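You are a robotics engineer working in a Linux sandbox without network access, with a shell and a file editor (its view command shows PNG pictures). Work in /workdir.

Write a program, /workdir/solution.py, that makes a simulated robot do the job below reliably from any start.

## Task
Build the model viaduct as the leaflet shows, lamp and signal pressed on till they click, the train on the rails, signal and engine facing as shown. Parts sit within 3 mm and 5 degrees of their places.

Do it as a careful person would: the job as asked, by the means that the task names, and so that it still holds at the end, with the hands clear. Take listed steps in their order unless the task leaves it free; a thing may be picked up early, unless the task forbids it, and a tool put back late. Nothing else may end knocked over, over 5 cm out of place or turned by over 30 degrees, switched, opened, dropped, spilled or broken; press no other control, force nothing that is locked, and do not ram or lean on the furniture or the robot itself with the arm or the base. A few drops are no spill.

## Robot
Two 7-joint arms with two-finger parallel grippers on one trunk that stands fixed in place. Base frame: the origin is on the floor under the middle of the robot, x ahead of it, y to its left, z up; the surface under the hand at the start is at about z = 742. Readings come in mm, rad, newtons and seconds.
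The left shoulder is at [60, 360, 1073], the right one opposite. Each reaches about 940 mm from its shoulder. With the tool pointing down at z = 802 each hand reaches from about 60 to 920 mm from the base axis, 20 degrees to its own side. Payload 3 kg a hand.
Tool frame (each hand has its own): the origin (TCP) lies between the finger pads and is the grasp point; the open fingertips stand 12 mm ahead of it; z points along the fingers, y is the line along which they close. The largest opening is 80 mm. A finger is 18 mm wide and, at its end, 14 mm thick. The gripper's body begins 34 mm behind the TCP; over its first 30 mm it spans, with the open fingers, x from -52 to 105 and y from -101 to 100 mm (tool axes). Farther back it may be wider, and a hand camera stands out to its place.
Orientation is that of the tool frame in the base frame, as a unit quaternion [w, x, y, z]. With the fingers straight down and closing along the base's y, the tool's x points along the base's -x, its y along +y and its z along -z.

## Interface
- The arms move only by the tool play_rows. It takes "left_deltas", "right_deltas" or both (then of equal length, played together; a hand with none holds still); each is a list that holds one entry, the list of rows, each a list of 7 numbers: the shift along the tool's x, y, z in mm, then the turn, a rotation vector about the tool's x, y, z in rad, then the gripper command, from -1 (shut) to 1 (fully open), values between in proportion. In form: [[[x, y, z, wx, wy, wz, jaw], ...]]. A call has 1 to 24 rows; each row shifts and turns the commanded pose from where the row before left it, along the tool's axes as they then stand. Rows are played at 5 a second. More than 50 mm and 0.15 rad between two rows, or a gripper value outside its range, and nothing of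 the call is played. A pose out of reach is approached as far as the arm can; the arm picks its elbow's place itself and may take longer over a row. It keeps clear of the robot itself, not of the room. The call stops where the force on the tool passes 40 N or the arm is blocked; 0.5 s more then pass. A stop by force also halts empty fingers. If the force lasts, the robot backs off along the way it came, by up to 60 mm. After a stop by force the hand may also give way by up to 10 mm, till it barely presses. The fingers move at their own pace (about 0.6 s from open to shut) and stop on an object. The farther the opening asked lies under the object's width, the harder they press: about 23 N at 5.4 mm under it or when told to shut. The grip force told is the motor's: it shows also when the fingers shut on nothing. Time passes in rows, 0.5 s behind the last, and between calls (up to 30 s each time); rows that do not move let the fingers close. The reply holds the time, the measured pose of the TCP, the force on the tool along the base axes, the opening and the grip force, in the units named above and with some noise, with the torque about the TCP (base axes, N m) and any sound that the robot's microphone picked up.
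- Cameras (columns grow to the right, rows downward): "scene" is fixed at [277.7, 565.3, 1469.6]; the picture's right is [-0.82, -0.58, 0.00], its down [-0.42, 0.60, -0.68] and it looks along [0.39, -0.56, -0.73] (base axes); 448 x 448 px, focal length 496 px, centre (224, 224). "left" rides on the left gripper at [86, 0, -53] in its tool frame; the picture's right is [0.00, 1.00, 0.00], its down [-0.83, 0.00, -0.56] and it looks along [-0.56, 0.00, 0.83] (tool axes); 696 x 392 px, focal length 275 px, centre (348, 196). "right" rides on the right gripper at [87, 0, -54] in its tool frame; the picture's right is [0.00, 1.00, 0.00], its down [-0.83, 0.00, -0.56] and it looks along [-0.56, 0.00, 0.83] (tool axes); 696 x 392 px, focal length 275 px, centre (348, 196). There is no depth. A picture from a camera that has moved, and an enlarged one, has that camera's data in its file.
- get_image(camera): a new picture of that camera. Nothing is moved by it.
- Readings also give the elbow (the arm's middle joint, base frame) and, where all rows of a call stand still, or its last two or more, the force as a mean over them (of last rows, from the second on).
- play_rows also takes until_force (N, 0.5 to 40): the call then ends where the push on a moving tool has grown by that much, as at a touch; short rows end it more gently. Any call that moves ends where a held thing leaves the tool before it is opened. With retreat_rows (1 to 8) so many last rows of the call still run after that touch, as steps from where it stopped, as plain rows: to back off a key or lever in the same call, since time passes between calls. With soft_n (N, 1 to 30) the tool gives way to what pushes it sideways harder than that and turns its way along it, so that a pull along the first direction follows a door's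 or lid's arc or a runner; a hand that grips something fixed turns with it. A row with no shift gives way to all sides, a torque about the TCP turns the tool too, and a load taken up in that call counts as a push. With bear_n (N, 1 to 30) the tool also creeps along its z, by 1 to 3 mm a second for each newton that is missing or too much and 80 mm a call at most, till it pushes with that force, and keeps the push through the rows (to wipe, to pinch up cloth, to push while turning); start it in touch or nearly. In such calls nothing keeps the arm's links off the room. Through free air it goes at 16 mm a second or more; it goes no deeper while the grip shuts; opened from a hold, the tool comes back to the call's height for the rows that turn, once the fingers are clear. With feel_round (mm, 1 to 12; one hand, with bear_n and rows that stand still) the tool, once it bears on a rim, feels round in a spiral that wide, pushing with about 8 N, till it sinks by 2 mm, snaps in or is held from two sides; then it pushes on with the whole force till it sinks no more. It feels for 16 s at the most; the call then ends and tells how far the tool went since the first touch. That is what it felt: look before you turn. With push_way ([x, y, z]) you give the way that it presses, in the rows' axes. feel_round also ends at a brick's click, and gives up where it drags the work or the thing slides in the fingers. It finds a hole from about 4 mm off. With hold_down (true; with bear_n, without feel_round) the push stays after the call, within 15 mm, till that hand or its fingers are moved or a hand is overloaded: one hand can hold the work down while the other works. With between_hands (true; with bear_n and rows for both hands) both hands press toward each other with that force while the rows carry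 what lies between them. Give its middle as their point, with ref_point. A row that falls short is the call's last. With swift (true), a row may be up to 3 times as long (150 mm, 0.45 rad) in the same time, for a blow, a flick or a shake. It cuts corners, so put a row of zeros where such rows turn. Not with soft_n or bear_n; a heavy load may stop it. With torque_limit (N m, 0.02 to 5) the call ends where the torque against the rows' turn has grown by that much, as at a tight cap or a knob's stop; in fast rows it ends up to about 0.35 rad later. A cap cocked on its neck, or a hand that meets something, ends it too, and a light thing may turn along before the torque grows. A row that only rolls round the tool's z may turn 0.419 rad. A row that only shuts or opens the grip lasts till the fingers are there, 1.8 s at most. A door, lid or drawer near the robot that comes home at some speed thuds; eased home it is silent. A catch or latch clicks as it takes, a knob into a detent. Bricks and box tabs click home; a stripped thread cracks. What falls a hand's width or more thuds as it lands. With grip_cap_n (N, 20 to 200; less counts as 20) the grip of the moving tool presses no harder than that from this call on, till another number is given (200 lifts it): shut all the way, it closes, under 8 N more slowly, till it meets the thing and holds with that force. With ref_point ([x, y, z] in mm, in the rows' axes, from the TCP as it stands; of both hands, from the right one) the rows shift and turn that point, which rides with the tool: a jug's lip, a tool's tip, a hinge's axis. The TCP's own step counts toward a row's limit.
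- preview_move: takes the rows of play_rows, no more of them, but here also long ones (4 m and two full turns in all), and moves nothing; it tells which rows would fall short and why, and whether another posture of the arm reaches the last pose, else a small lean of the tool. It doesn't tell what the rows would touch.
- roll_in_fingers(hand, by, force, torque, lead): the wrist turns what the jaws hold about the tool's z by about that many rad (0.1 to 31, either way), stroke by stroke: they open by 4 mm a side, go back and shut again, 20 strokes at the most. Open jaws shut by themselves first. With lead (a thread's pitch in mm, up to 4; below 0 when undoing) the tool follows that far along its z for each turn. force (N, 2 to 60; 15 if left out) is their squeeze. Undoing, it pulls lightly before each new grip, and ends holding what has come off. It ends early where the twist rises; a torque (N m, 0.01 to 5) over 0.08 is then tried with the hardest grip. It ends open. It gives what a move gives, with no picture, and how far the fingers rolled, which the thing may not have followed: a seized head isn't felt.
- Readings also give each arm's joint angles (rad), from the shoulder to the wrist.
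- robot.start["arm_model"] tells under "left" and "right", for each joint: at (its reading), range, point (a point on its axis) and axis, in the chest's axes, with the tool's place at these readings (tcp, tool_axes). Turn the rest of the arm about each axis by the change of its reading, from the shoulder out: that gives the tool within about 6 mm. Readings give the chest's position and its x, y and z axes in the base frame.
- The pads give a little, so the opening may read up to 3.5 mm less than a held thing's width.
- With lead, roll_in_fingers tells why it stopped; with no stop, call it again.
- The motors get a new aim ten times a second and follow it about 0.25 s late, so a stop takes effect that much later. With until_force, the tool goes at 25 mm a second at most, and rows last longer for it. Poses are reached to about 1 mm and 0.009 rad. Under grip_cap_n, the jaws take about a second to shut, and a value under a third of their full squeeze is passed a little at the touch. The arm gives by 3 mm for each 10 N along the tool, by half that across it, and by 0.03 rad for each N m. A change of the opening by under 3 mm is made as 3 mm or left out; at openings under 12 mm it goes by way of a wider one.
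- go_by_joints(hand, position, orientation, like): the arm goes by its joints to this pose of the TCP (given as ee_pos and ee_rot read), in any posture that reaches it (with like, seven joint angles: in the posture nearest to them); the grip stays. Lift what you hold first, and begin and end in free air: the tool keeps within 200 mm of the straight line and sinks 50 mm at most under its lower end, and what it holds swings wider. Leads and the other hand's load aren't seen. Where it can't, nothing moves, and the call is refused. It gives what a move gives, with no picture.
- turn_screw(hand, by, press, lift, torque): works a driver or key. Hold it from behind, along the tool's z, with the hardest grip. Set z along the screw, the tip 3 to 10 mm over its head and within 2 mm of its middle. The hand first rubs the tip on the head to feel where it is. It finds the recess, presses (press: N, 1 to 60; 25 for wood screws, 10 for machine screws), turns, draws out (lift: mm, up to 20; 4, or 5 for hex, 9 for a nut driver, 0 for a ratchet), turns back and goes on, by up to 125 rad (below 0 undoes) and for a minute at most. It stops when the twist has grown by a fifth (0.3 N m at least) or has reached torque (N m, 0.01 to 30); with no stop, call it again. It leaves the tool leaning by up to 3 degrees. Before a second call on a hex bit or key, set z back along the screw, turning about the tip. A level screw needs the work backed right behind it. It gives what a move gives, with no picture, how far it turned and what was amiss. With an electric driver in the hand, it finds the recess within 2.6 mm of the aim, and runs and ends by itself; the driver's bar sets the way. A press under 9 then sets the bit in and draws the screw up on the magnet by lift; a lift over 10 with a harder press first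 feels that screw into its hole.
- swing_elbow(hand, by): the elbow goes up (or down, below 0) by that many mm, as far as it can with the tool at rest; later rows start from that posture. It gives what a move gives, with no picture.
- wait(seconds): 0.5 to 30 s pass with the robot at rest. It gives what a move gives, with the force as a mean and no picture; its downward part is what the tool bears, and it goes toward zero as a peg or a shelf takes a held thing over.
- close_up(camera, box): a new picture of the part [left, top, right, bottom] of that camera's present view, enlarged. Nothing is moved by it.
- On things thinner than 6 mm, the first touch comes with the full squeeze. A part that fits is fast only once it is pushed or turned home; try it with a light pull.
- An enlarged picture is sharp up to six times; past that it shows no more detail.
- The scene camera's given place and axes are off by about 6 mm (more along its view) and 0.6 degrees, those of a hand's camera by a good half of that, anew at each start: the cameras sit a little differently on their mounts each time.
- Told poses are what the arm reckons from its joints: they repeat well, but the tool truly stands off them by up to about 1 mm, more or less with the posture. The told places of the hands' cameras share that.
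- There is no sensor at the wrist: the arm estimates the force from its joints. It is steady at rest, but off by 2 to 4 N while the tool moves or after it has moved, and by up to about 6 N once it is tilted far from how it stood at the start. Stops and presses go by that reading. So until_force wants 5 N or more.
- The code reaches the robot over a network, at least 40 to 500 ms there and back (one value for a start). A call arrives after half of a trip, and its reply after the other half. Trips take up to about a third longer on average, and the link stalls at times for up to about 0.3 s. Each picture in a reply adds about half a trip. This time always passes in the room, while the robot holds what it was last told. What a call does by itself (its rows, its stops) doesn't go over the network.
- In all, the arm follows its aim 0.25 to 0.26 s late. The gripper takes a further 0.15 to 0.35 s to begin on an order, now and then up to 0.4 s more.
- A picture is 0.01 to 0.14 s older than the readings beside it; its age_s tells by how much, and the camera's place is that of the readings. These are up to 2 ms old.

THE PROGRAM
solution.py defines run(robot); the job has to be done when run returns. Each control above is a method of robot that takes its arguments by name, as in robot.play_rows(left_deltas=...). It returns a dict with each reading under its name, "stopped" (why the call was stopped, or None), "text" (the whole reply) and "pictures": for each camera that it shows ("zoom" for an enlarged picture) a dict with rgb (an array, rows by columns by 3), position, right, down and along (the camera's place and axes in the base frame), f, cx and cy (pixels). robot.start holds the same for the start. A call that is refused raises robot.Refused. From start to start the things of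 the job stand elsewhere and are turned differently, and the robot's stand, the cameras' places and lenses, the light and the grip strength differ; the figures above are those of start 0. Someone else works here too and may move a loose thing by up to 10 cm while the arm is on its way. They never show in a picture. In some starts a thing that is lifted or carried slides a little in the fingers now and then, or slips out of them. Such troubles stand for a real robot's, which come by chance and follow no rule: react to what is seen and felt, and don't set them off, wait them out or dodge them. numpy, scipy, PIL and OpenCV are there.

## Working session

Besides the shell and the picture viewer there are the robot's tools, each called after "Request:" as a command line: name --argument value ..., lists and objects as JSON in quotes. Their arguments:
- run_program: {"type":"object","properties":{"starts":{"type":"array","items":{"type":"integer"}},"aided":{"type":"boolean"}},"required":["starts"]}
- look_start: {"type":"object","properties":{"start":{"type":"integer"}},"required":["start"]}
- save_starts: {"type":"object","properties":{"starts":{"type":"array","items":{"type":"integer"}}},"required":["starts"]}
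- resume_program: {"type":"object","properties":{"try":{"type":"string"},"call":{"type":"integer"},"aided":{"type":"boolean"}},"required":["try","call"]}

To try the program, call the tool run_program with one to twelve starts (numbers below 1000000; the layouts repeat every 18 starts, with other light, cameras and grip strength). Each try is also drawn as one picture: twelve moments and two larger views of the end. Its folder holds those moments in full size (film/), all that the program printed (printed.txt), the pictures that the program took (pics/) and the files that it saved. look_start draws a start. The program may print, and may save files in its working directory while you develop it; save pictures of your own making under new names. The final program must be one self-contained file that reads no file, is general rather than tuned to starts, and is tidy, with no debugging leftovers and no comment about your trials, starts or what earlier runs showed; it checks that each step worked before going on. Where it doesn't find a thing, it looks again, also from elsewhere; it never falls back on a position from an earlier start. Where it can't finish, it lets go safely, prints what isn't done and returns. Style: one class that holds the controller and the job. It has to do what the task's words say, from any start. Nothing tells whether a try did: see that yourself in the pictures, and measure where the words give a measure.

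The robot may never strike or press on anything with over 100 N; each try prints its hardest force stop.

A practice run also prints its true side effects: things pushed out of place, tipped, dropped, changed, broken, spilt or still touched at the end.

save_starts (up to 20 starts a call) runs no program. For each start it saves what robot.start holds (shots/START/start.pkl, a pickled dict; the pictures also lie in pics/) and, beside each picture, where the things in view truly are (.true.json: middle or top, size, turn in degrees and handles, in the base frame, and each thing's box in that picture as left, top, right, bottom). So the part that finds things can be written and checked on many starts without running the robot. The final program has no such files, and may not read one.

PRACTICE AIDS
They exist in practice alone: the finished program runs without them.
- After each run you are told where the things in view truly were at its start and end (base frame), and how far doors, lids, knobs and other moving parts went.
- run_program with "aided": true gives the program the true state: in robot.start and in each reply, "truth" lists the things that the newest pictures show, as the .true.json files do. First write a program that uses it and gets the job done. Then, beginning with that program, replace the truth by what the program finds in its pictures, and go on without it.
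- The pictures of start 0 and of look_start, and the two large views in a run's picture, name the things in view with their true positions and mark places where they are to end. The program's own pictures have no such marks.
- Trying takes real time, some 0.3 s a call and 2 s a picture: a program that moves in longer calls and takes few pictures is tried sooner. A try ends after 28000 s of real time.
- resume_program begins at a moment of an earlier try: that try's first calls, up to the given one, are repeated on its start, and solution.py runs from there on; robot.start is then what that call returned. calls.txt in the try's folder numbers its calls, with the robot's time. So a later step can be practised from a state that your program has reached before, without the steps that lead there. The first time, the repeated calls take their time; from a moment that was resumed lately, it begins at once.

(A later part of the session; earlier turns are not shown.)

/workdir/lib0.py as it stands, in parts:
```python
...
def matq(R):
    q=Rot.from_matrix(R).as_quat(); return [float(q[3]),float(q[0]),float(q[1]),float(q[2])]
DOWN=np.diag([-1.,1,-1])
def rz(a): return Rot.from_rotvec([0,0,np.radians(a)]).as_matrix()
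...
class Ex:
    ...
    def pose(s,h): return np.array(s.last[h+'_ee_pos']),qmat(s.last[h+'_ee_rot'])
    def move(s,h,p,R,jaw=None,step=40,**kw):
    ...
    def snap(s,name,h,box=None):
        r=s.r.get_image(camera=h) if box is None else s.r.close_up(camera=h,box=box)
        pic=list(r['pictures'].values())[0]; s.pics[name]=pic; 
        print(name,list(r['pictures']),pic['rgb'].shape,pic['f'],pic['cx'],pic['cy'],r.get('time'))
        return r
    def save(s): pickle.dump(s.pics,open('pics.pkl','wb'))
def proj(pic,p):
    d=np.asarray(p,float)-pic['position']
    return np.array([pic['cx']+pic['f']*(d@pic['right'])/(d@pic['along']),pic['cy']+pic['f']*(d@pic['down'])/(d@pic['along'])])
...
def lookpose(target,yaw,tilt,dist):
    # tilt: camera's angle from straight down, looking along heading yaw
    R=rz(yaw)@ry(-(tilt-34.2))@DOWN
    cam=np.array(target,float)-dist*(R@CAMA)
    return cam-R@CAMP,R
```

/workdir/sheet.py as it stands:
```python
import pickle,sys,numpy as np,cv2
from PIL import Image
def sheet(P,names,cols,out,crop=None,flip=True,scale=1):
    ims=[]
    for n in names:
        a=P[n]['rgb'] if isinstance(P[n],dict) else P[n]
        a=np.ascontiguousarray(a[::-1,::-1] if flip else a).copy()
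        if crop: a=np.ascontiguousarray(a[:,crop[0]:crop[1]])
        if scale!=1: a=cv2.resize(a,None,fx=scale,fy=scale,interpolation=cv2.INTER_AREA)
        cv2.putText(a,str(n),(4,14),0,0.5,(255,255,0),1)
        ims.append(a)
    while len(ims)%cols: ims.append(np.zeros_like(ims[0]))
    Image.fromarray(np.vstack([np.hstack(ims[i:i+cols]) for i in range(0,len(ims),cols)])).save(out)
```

View /workdir/v/a.png

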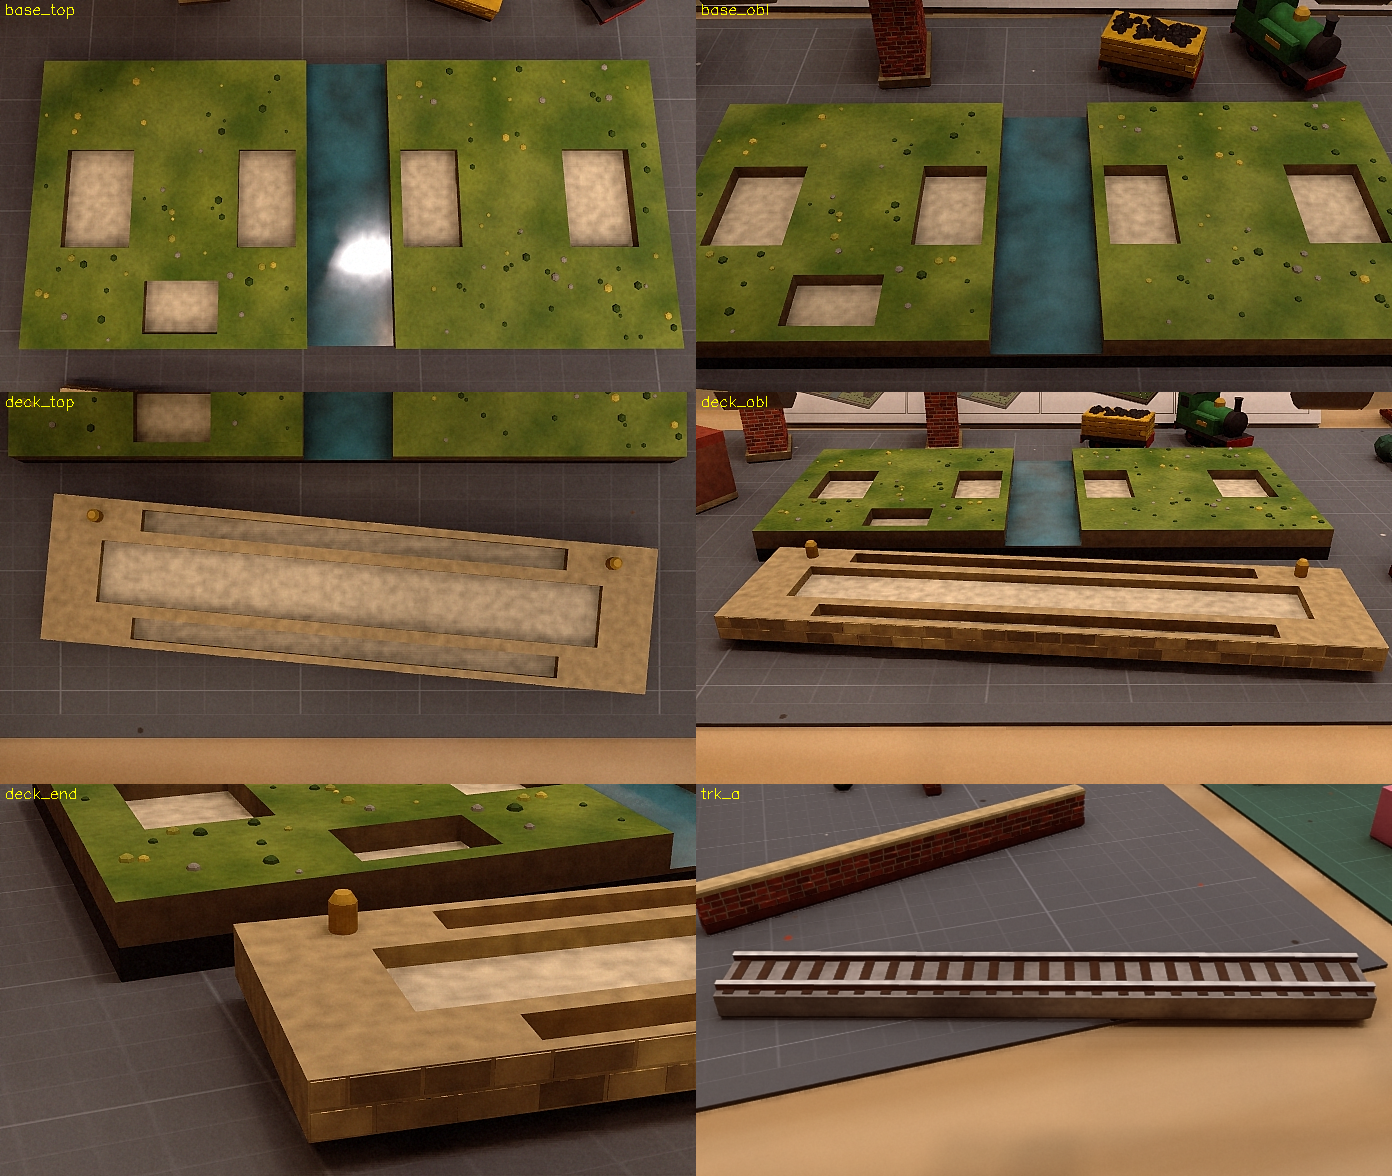

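View /workdir/v/b.png

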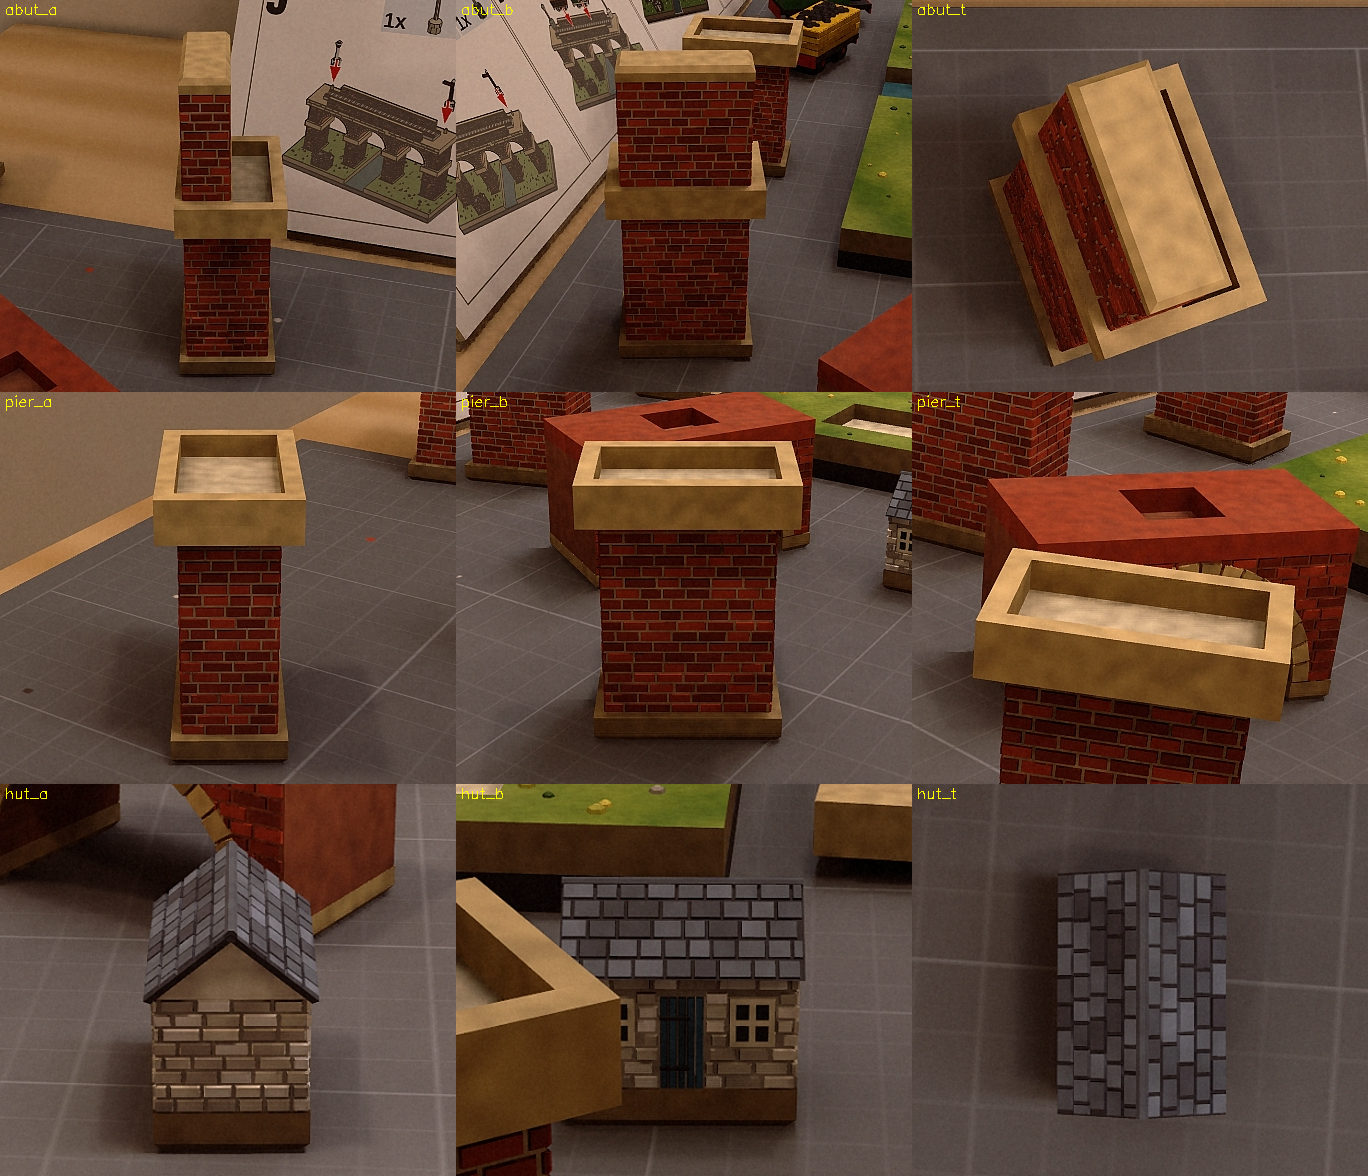

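View /workdir/v/c.png

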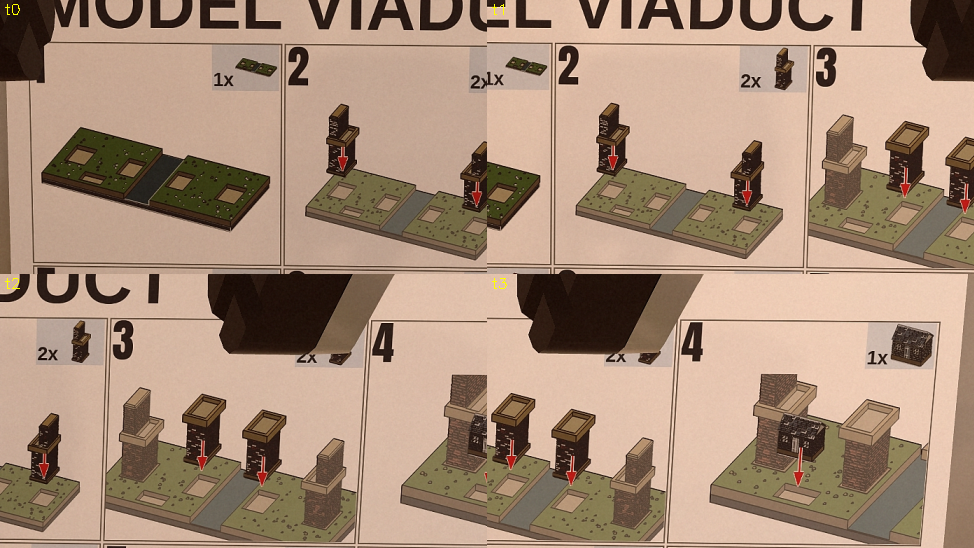

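```bash
cd /workdir; python3 - <<'E'
from sheet import *
P=pickle.load(open('/workdir/runs/005_start0/pics.pkl','rb'))
sheet(P,['arch_a','arch_t','eng_a','eng_t','eng_b','wag_a','wag_b','par_a'],3,'v/a.png',crop=(120,576))
sheet(P,['lamp_t','lamp_a','lamp_b','sig_t','sig_a','sig_b'],2,'v/b.png')
E
```

```text
(no output)
```

View /workdir/v/a.png

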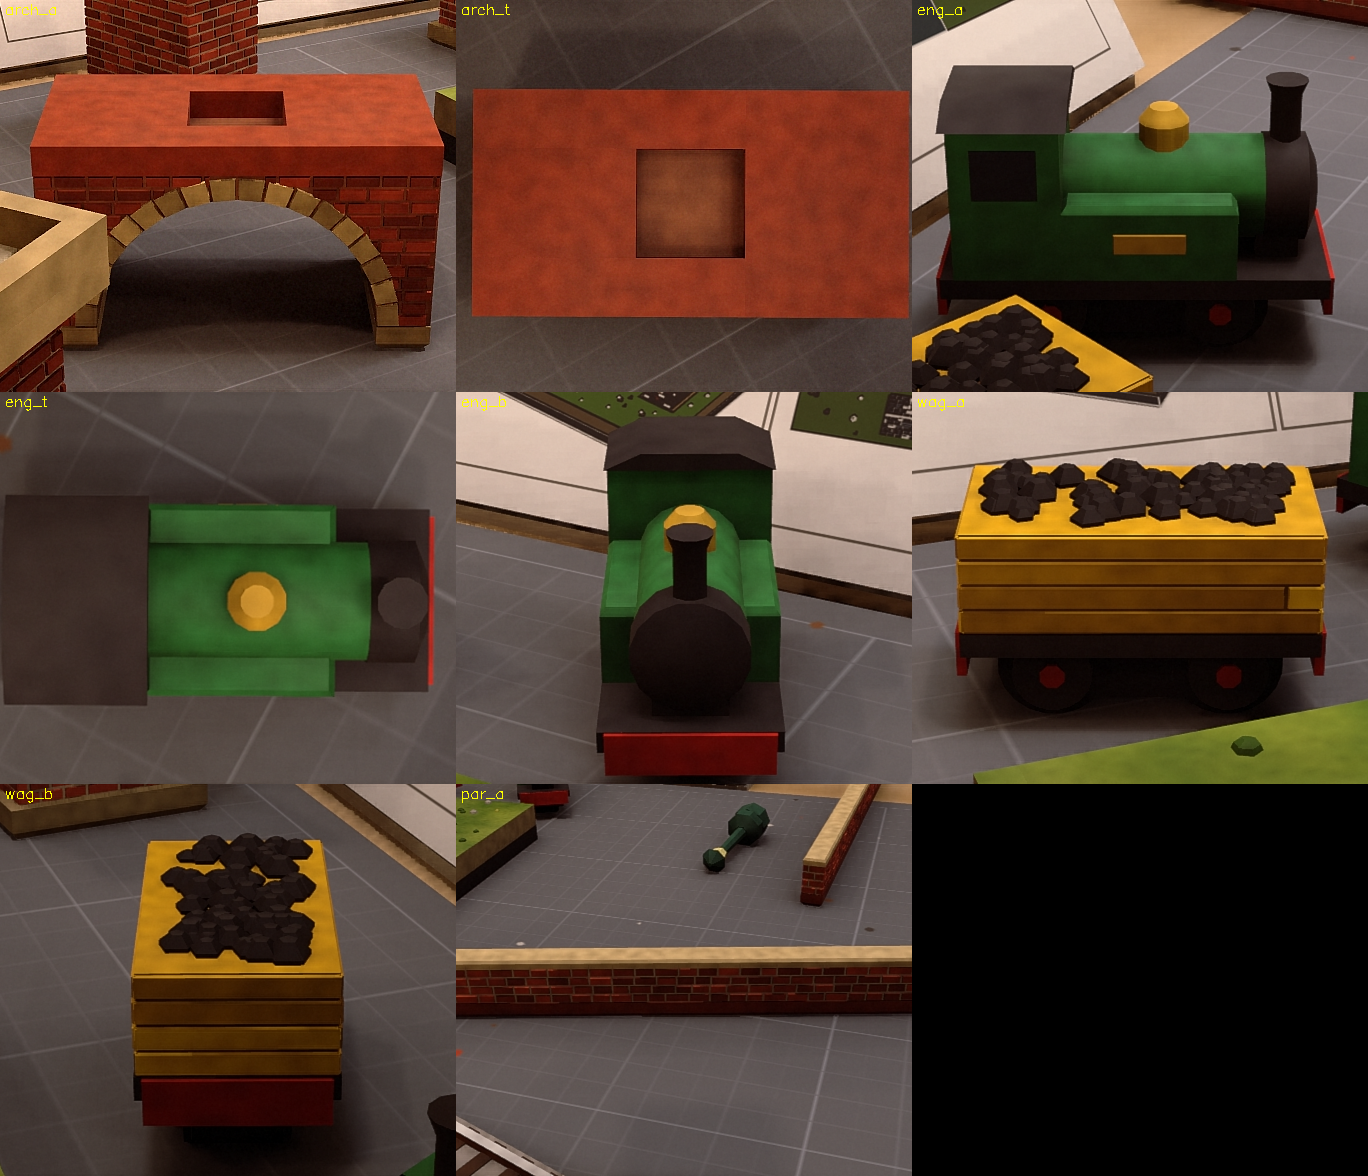

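View /workdir/v/b.png

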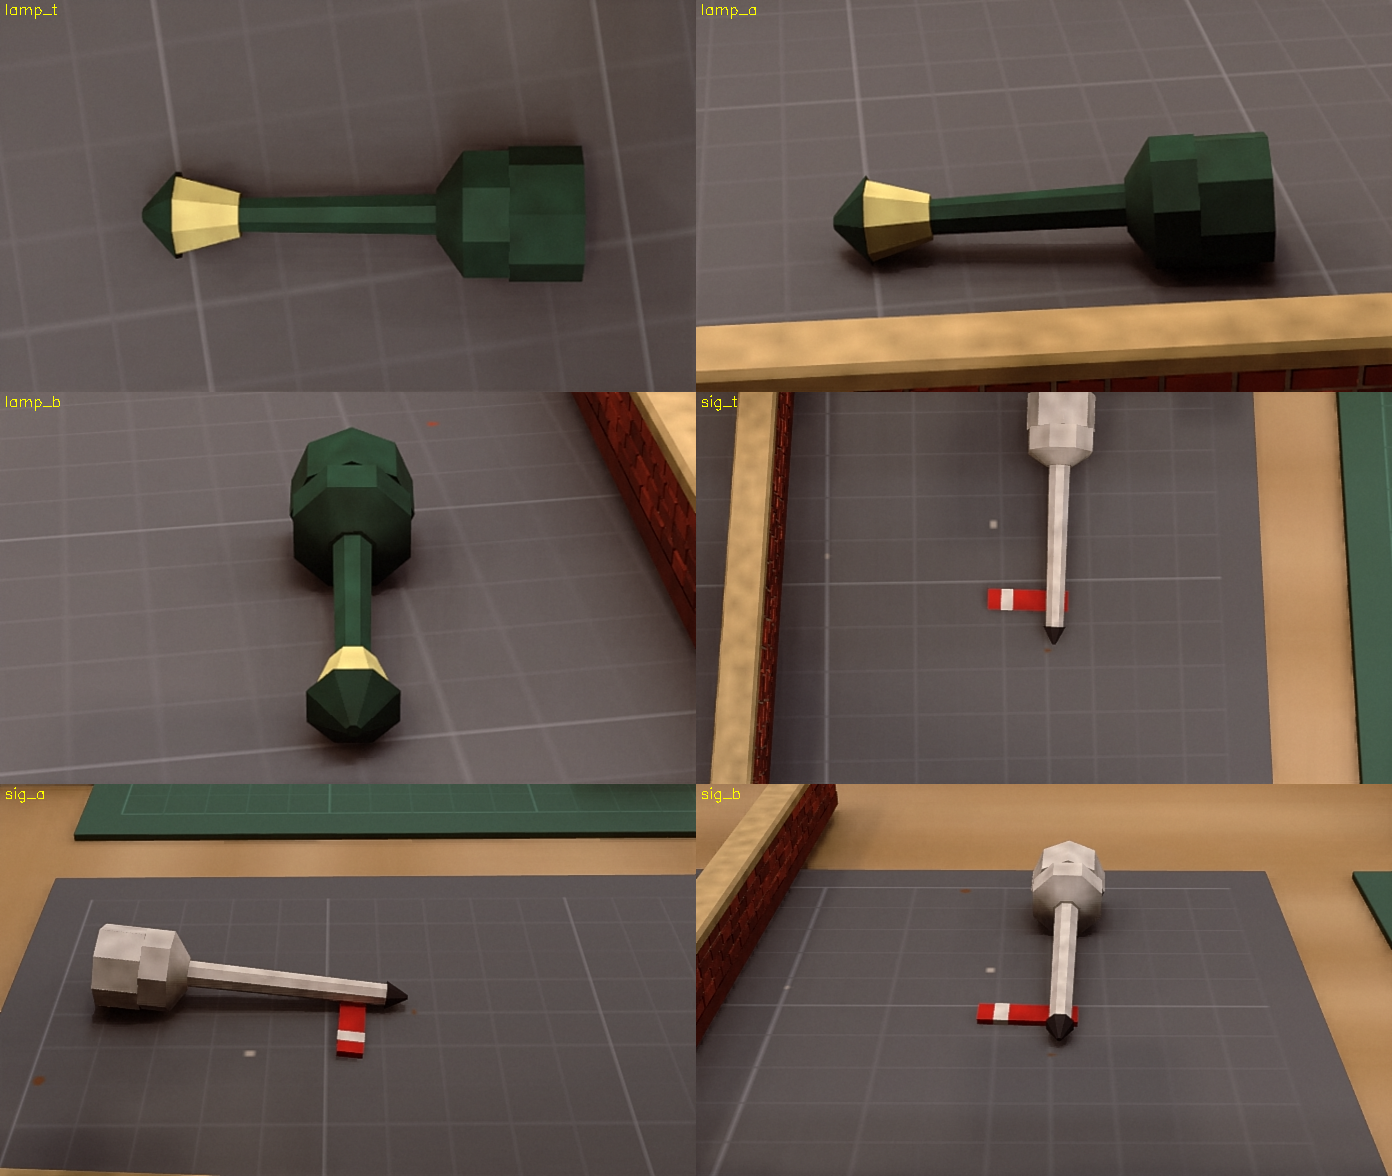

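```bash
cd /workdir; cat lib0.py > solution.py; cat >> solution.py <<'E'
def run(robot):
    e=Ex(robot)
    out=open('log.txt','w')
    import sys; so=sys.stdout; sys.stdout=out
    e.move('left',[560,150,1000],DOWN)
    def rows(r,h='left',**kw):
        e.last=robot.play_rows(**{h+'_deltas':[r]},**kw); p,R=e.pose(h)
        print(r[0][:6],len(r),e.last['time'],p,np.round(Rot.from_matrix(R@DOWN.T).as_rotvec()*1000,1),e.last[h+'_force'],e.last[h+'_finger_gap'])
    for i in range(3): rows([[0,0,0,0,0,0,1]])
    for d in (0.3,0.3,0.3,0.3,-0.3,-0.3,-0.3,-0.3,1,1,-1,-1): rows([[d,0,0,0,0,0,1]])
    for d in (0.5,0.5,0.5,-0.5,-0.5,-0.5): rows([[0,d,0,0,0,0,1]])
    for d in (10,-10,10,-10): rows([[0,0,d,0,0,0,1]])
    for d in (0.005,0.005,-0.005,-0.005): rows([[0,0,0,0,0,d,1]])
    rows([[0,0,0,0,0,0,1]]*6)
    print(robot.preview_move(left_deltas=[[[-500,0,0,0,0,0,1]]]))
    print(robot.preview_move(left_deltas=[[[-50,0,0,0,0,0,1],[0,0,0,0,0,3,1]]]))
    # other hand looks at this one
    p,R=lookpose([560,150,1050],90,88,330)
    try:
        e.last=robot.go_by_joints(hand='right',position=list(map(float,p)),orientation=matq(R)); print(e.last['text'])
    except robot.Refused as x: print('refused',x); e.move('right',p,R)
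    for k,yaw in enumerate((0,90,-90)):
        e.move('left',[560,150,1000],rz(yaw)@DOWN)
        e.snap(f'g{k}','right',[348-200,196-130,348+200,196+130]); e.pics[f'g{k}']['pose']=e.pose('left')
        e.snap(f'gf{k}','right'); e.pics[f'gf{k}']['pose']=e.pose('left')
        pic=e.pics[f'gf{k}']; u=proj(pic,[560,150,1015])
        e.snap(f'gz{k}','right',[u[0]-70,u[1]-35,u[0]+70,u[1]+35]); e.pics[f'gz{k}']['pose']=e.pose('left')
    e.snap('fin_open','left',[190,240,510,392])
    for j in (0.5,0,-0.5,-0.8,-1):
        rows([[0,0,0,0,0,0,j]]*4)
    e.snap('gz3','right',[u[0]-70,u[1]-35,u[0]+70,u[1]+35]); e.pics['gz3']['pose']=e.pose('left')
    e.snap('fin_shut','left',[190,240,510,392])
    e.save(); sys.stdout=so; out.close()
E
```

```text
(no output)
```

Request:
run_program --starts '[0]'

```text
start 0: the program ran to its end; ended at 48 s after 54 calls; force stops 0; side effects: none; picture: runs/006_start0/film.png
truly, at the start (base frame, mm): scenic river base middle [643.0, -15.0, 750.0], turned -90.0 degrees; tall brick abutment middle [797.0, 299.0, 789.0], turned 100.0 degrees; brick pier middle [609.0, 278.0, 771.0], turned -57.0 degrees; long brick parapet middle [586.0, -254.0, 751.0], turned -73.0 degrees; tall brick abutment middle [744.0, 169.0, 789.0], turned 107.0 degrees; brick pier middle [754.0, 53.0, 771.0], turned -85.0 degrees; long brick parapet middle [750.0, -282.0, 751.0], turned -3.0 degrees; brick arch middle [463.0, 289.0, 762.0], turned 89.0 degrees; brick arch middle [462.0, 199.0, 761.0], turned 165.0 degrees; brick arch middle [663.0, 199.0, 762.0], turned 60.0 degrees; viaduct deck middle [528.0, -16.0, 753.0], turned -95.0 degrees; railway track middle [486.0, -277.0, 748.0], turned -108.0 degrees; model steam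 engine middle [751.0, -131.0, 762.0], turned -152.0 degrees; model coal wagon middle [741.0, -65.0, 756.0], turned -110.0 degrees; model lineside hut middle [585.0, 182.0, 757.0], turned 4.0 degrees; model lamp post middle [708.0, -238.0, 748.0], turned 172.0 degrees
truly, at the end (base frame, mm): scenic river base middle [643.0, -15.0, 750.0], turned -90.0 degrees; tall brick abutment middle [797.0, 299.0, 789.0], turned 100.0 degrees; brick pier middle [609.0, 278.0, 771.0], turned -57.0 degrees; long brick parapet middle [586.0, -254.0, 751.0], turned -73.0 degrees; tall brick abutment middle [744.0, 169.0, 789.0], turned 107.0 degrees; brick pier middle [754.0, 53.0, 771.0], turned -85.0 degrees; long brick parapet middle [750.0, -282.0, 751.0], turned -3.0 degrees; brick arch middle [463.0, 289.0, 762.0], turned 89.0 degrees; brick arch middle [462.0, 199.0, 761.0], turned 165.0 degrees; brick arch middle [663.0, 199.0, 762.0], turned 60.0 degrees; viaduct deck middle [528.0, -16.0, 753.0], turned -95.0 degrees; railway track middle [486.0, -277.0, 748.0], turned -108.0 degrees; model steam engine middle [751.0, -131.0, 762.0], turned -152.0 degrees; model coal wagon middle [741.0, -65.0, 756.0], turned -110.0 degrees; model lineside hut middle [585.0, 182.0, 757.0], turned 4.0 degrees; model lamp post middle [708.0, -238.0, 748.0], turned 172.0 degrees
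```

```bash
cd /workdir; cut -c1-260 runs/006_start0/log.txt | grep -v -E "^(left_|right_|chest|g[0-9fz])"; python3 - <<'E'
from sheet import *
P=pickle.load(open('/workdir/runs/006_start0/pics.pkl','rb'))
sheet(P,['g0','g1','gz0','gz1','gz3','fin_open'],2,'v/a.png')
E
```

```text
move left [ 560.  150. 1000.] -> [559.9, 150.2, 999.9] None []
[0, 0, 0, 0, 0, 0] 1 2.3 [560.1 150.2 999.9] [0. 2. 0.] [1.9, 0.1, -0.3] 80.0
[0, 0, 0, 0, 0, 0] 1 3.1 [560.1 150.2 999.9] [0. 0. 0.] [1.9, -0.1, -0.5] 80.0
[0, 0, 0, 0, 0, 0] 1 3.9 [560.1 150.2 999.9] [0. 2. 0.] [1.7, 0.0, -0.4] 80.0
[0.3, 0, 0, 0, 0, 0] 1 4.6 [560.1 150.2 999.9] [0. 0. 0.] [1.7, -0.2, -0.4] 80.0
[0.3, 0, 0, 0, 0, 0] 1 5.4 [560.1 150.2 999.9] [0. 0. 0.] [1.8, 0.0, -0.2] 80.0
[0.3, 0, 0, 0, 0, 0] 1 6.2 [559.2 149.8 999.9] [0. 0. 0.] [2.0, -0.3, -0.7] 80.0
[0.3, 0, 0, 0, 0, 0] 1 6.9 [ 558.6  150.3 1000. ] [0. 0. 0.] [2.0, -0.4, -0.9] 80.0
[-0.3, 0, 0, 0, 0, 0] 1 7.7 [ 558.6  150.2 1000. ] [0. 0. 0.] [1.8, -0.4, -1.0] 80.0
[-0.3, 0, 0, 0, 0, 0] 1 8.5 [559.3 149.4 999.7] [0. 2. 0.] [1.3, 0.0, -0.5] 80.0
[-0.3, 0, 0, 0, 0, 0] 1 9.2 [ 560.3  150.  1000. ] [0. 0. 0.] [1.3, 0.1, -0.6] 80.0
[-0.3, 0, 0, 0, 0, 0] 1 10.0 [560.3 149.9 999.9] [0. 2. 0.] [1.4, 0.1, -0.7] 80.0
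[1, 0, 0, 0, 0, 0] 1 10.8 [559.3 149.5 999.6] [0. 0. 0.] [1.3, -0.2, -0.5] 80.0
[1, 0, 0, 0, 0, 0] 1 11.6 [558.5 150.4 999.8] [0. 0. 0.] [1.0, -0.7, -0.1] 80.0
[-1, 0, 0, 0, 0, 0] 1 12.3 [559.  149.5 999.8] [0. 0. 0.] [0.5, 0.4, -0.3] 80.0
[-1, 0, 0, 0, 0, 0] 1 13.1 [560.  150.4 999.8] [0. 0. 0.] [0.6, -0.1, -0.5] 80.0
[0, 0.5, 0, 0, 0, 0] 1 13.9 [559.9 150.3 999.7] [0. 2. 0.] [0.7, 0.0, -0.4] 80.0
[0, 0.5, 0, 0, 0, 0] 1 14.6 [560.2 151.7 999.5] [0. 2. 0.] [1.1, -0.8, -0.4] 80.0
[0, 0.5, 0, 0, 0, 0] 1 15.4 [560.2 151.6 999.6] [0. 0. 0.] [1.0, -0.8, -0.5] 80.0
[0, -0.5, 0, 0, 0, 0] 1 16.2 [560.2 151.6 999.6] [0. 2. 0.] [1.1, -0.6, -0.3] 80.0
[0, -0.5, 0, 0, 0, 0] 1 16.9 [559.8 150.1 999.9] [0. 0. 0.] [1.2, -0.4, -0.6] 80.0
[0, -0.5, 0, 0, 0, 0] 1 17.7 [559.8 150.2 999.8] [0. 2. 0.] [1.1, -0.4, -0.6] 80.0
[0, 0, 10, 0, 0, 0] 1 18.7 [559.9 150.1 990.4] [0. 0. 0.] [0.8, -0.7, 1.0] 80.0
[0, 0, -10, 0, 0, 0] 1 19.5 [560.  150.3 999.6] [0. 2. 0.] [0.8, -2.0, -0.8] 80.0
[0, 0, 10, 0, 0, 0] 1 20.2 [559.6 149.8 990.1] [0. 0. 0.] [0.3, -1.6, 0.7] 80.0
[0, 0, -10, 0, 0, 0] 1 21.0 [559.8 150.2 999.7] [0. 2. 0.] [0.4, -2.0, -1.2] 80.0
[0, 0, 0, 0, 0, 0.005] 1 21.8 [ 559.8  150.2 1000. ] [0. 0. 0.] [0.3, -2.1, -1.1] 80.0
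[0, 0, 0, 0, 0, 0.005] 1 22.6 [ 559.8  150.2 1000. ] [  0.   0. -10.] [0.7, -2.0, -1.0] 80.0
[0, 0, 0, 0, 0, -0.005] 1 23.3 [ 559.8  150.2 1000. ] [  0.   0. -10.] [0.5, -2.2, -0.9] 80.0
[0, 0, 0, 0, 0, -0.005] 1 24.1 [ 559.8  150.1 1000. ] [0. 0. 0.] [0.4, -2.0, -1.4] 80.0
[0, 0, 0, 0, 0, 0] 6 25.9 [ 559.8  150.2 1000. ] [0. 2. 0.] [0.4, -2.2, -1.4] 80.0
{'stopped': None, 'text': 'left hand would fall short: row 1 (row 1: the arm is stretched; short by 234.0 mm and 0.0 rad; no clear posture reaches the last pose from here)', 'left hand would fall short': 'row 1 (row 1: the arm is stretched; short by 234.0 mm a
{'stopped': None, 'text': 'every row is in reach', 'every row is in reach': '', 'pictures': {}}
time: 29.3
move left [ 560.  150. 1000.] -> [559.8, 150.2, 1000.0] None []
move left [ 560.  150. 1000.] -> [560.3, 149.9, 999.9] None []
move left [ 560.  150. 1000.] -> [560.1, 149.8, 999.6] None []
fin_open ['zoom'] (392, 696, 3) 597.4 343.6 -34.3 None
[0, 0, 0, 0, 0, 0] 4 40.8 [560.  149.4 999.5] [   2.6   -2.6 2498.7] [-0.5, -0.9, 0.9] 60.1
[0, 0, 0, 0, 0, 0] 4 42.4 [560.  149.4 999.5] [   2.6   -2.6 2498.7] [-0.5, -0.8, 0.9] 40.0
[0, 0, 0, 0, 0, 0] 4 44.2 [560.  149.4 999.5] [   2.6   -2.6 2498.7] [-0.5, -0.9, 0.8] 20.1
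[0, 0, 0, 0, 0, 0] 4 45.7 [560.  149.4 999.5] [   2.6   -2.6 2498.7] [-0.4, -0.8, 0.8] 8.1
[0, 0, 0, 0, 0, 0] 4 47.5 [560.  149.4 999.5] [   2.6   -2.6 2498.7] [-0.6, -0.9, 1.0] 0.0
fin_shut ['zoom'] (392, 696, 3) 597.4 343.6 -34.3 None
```

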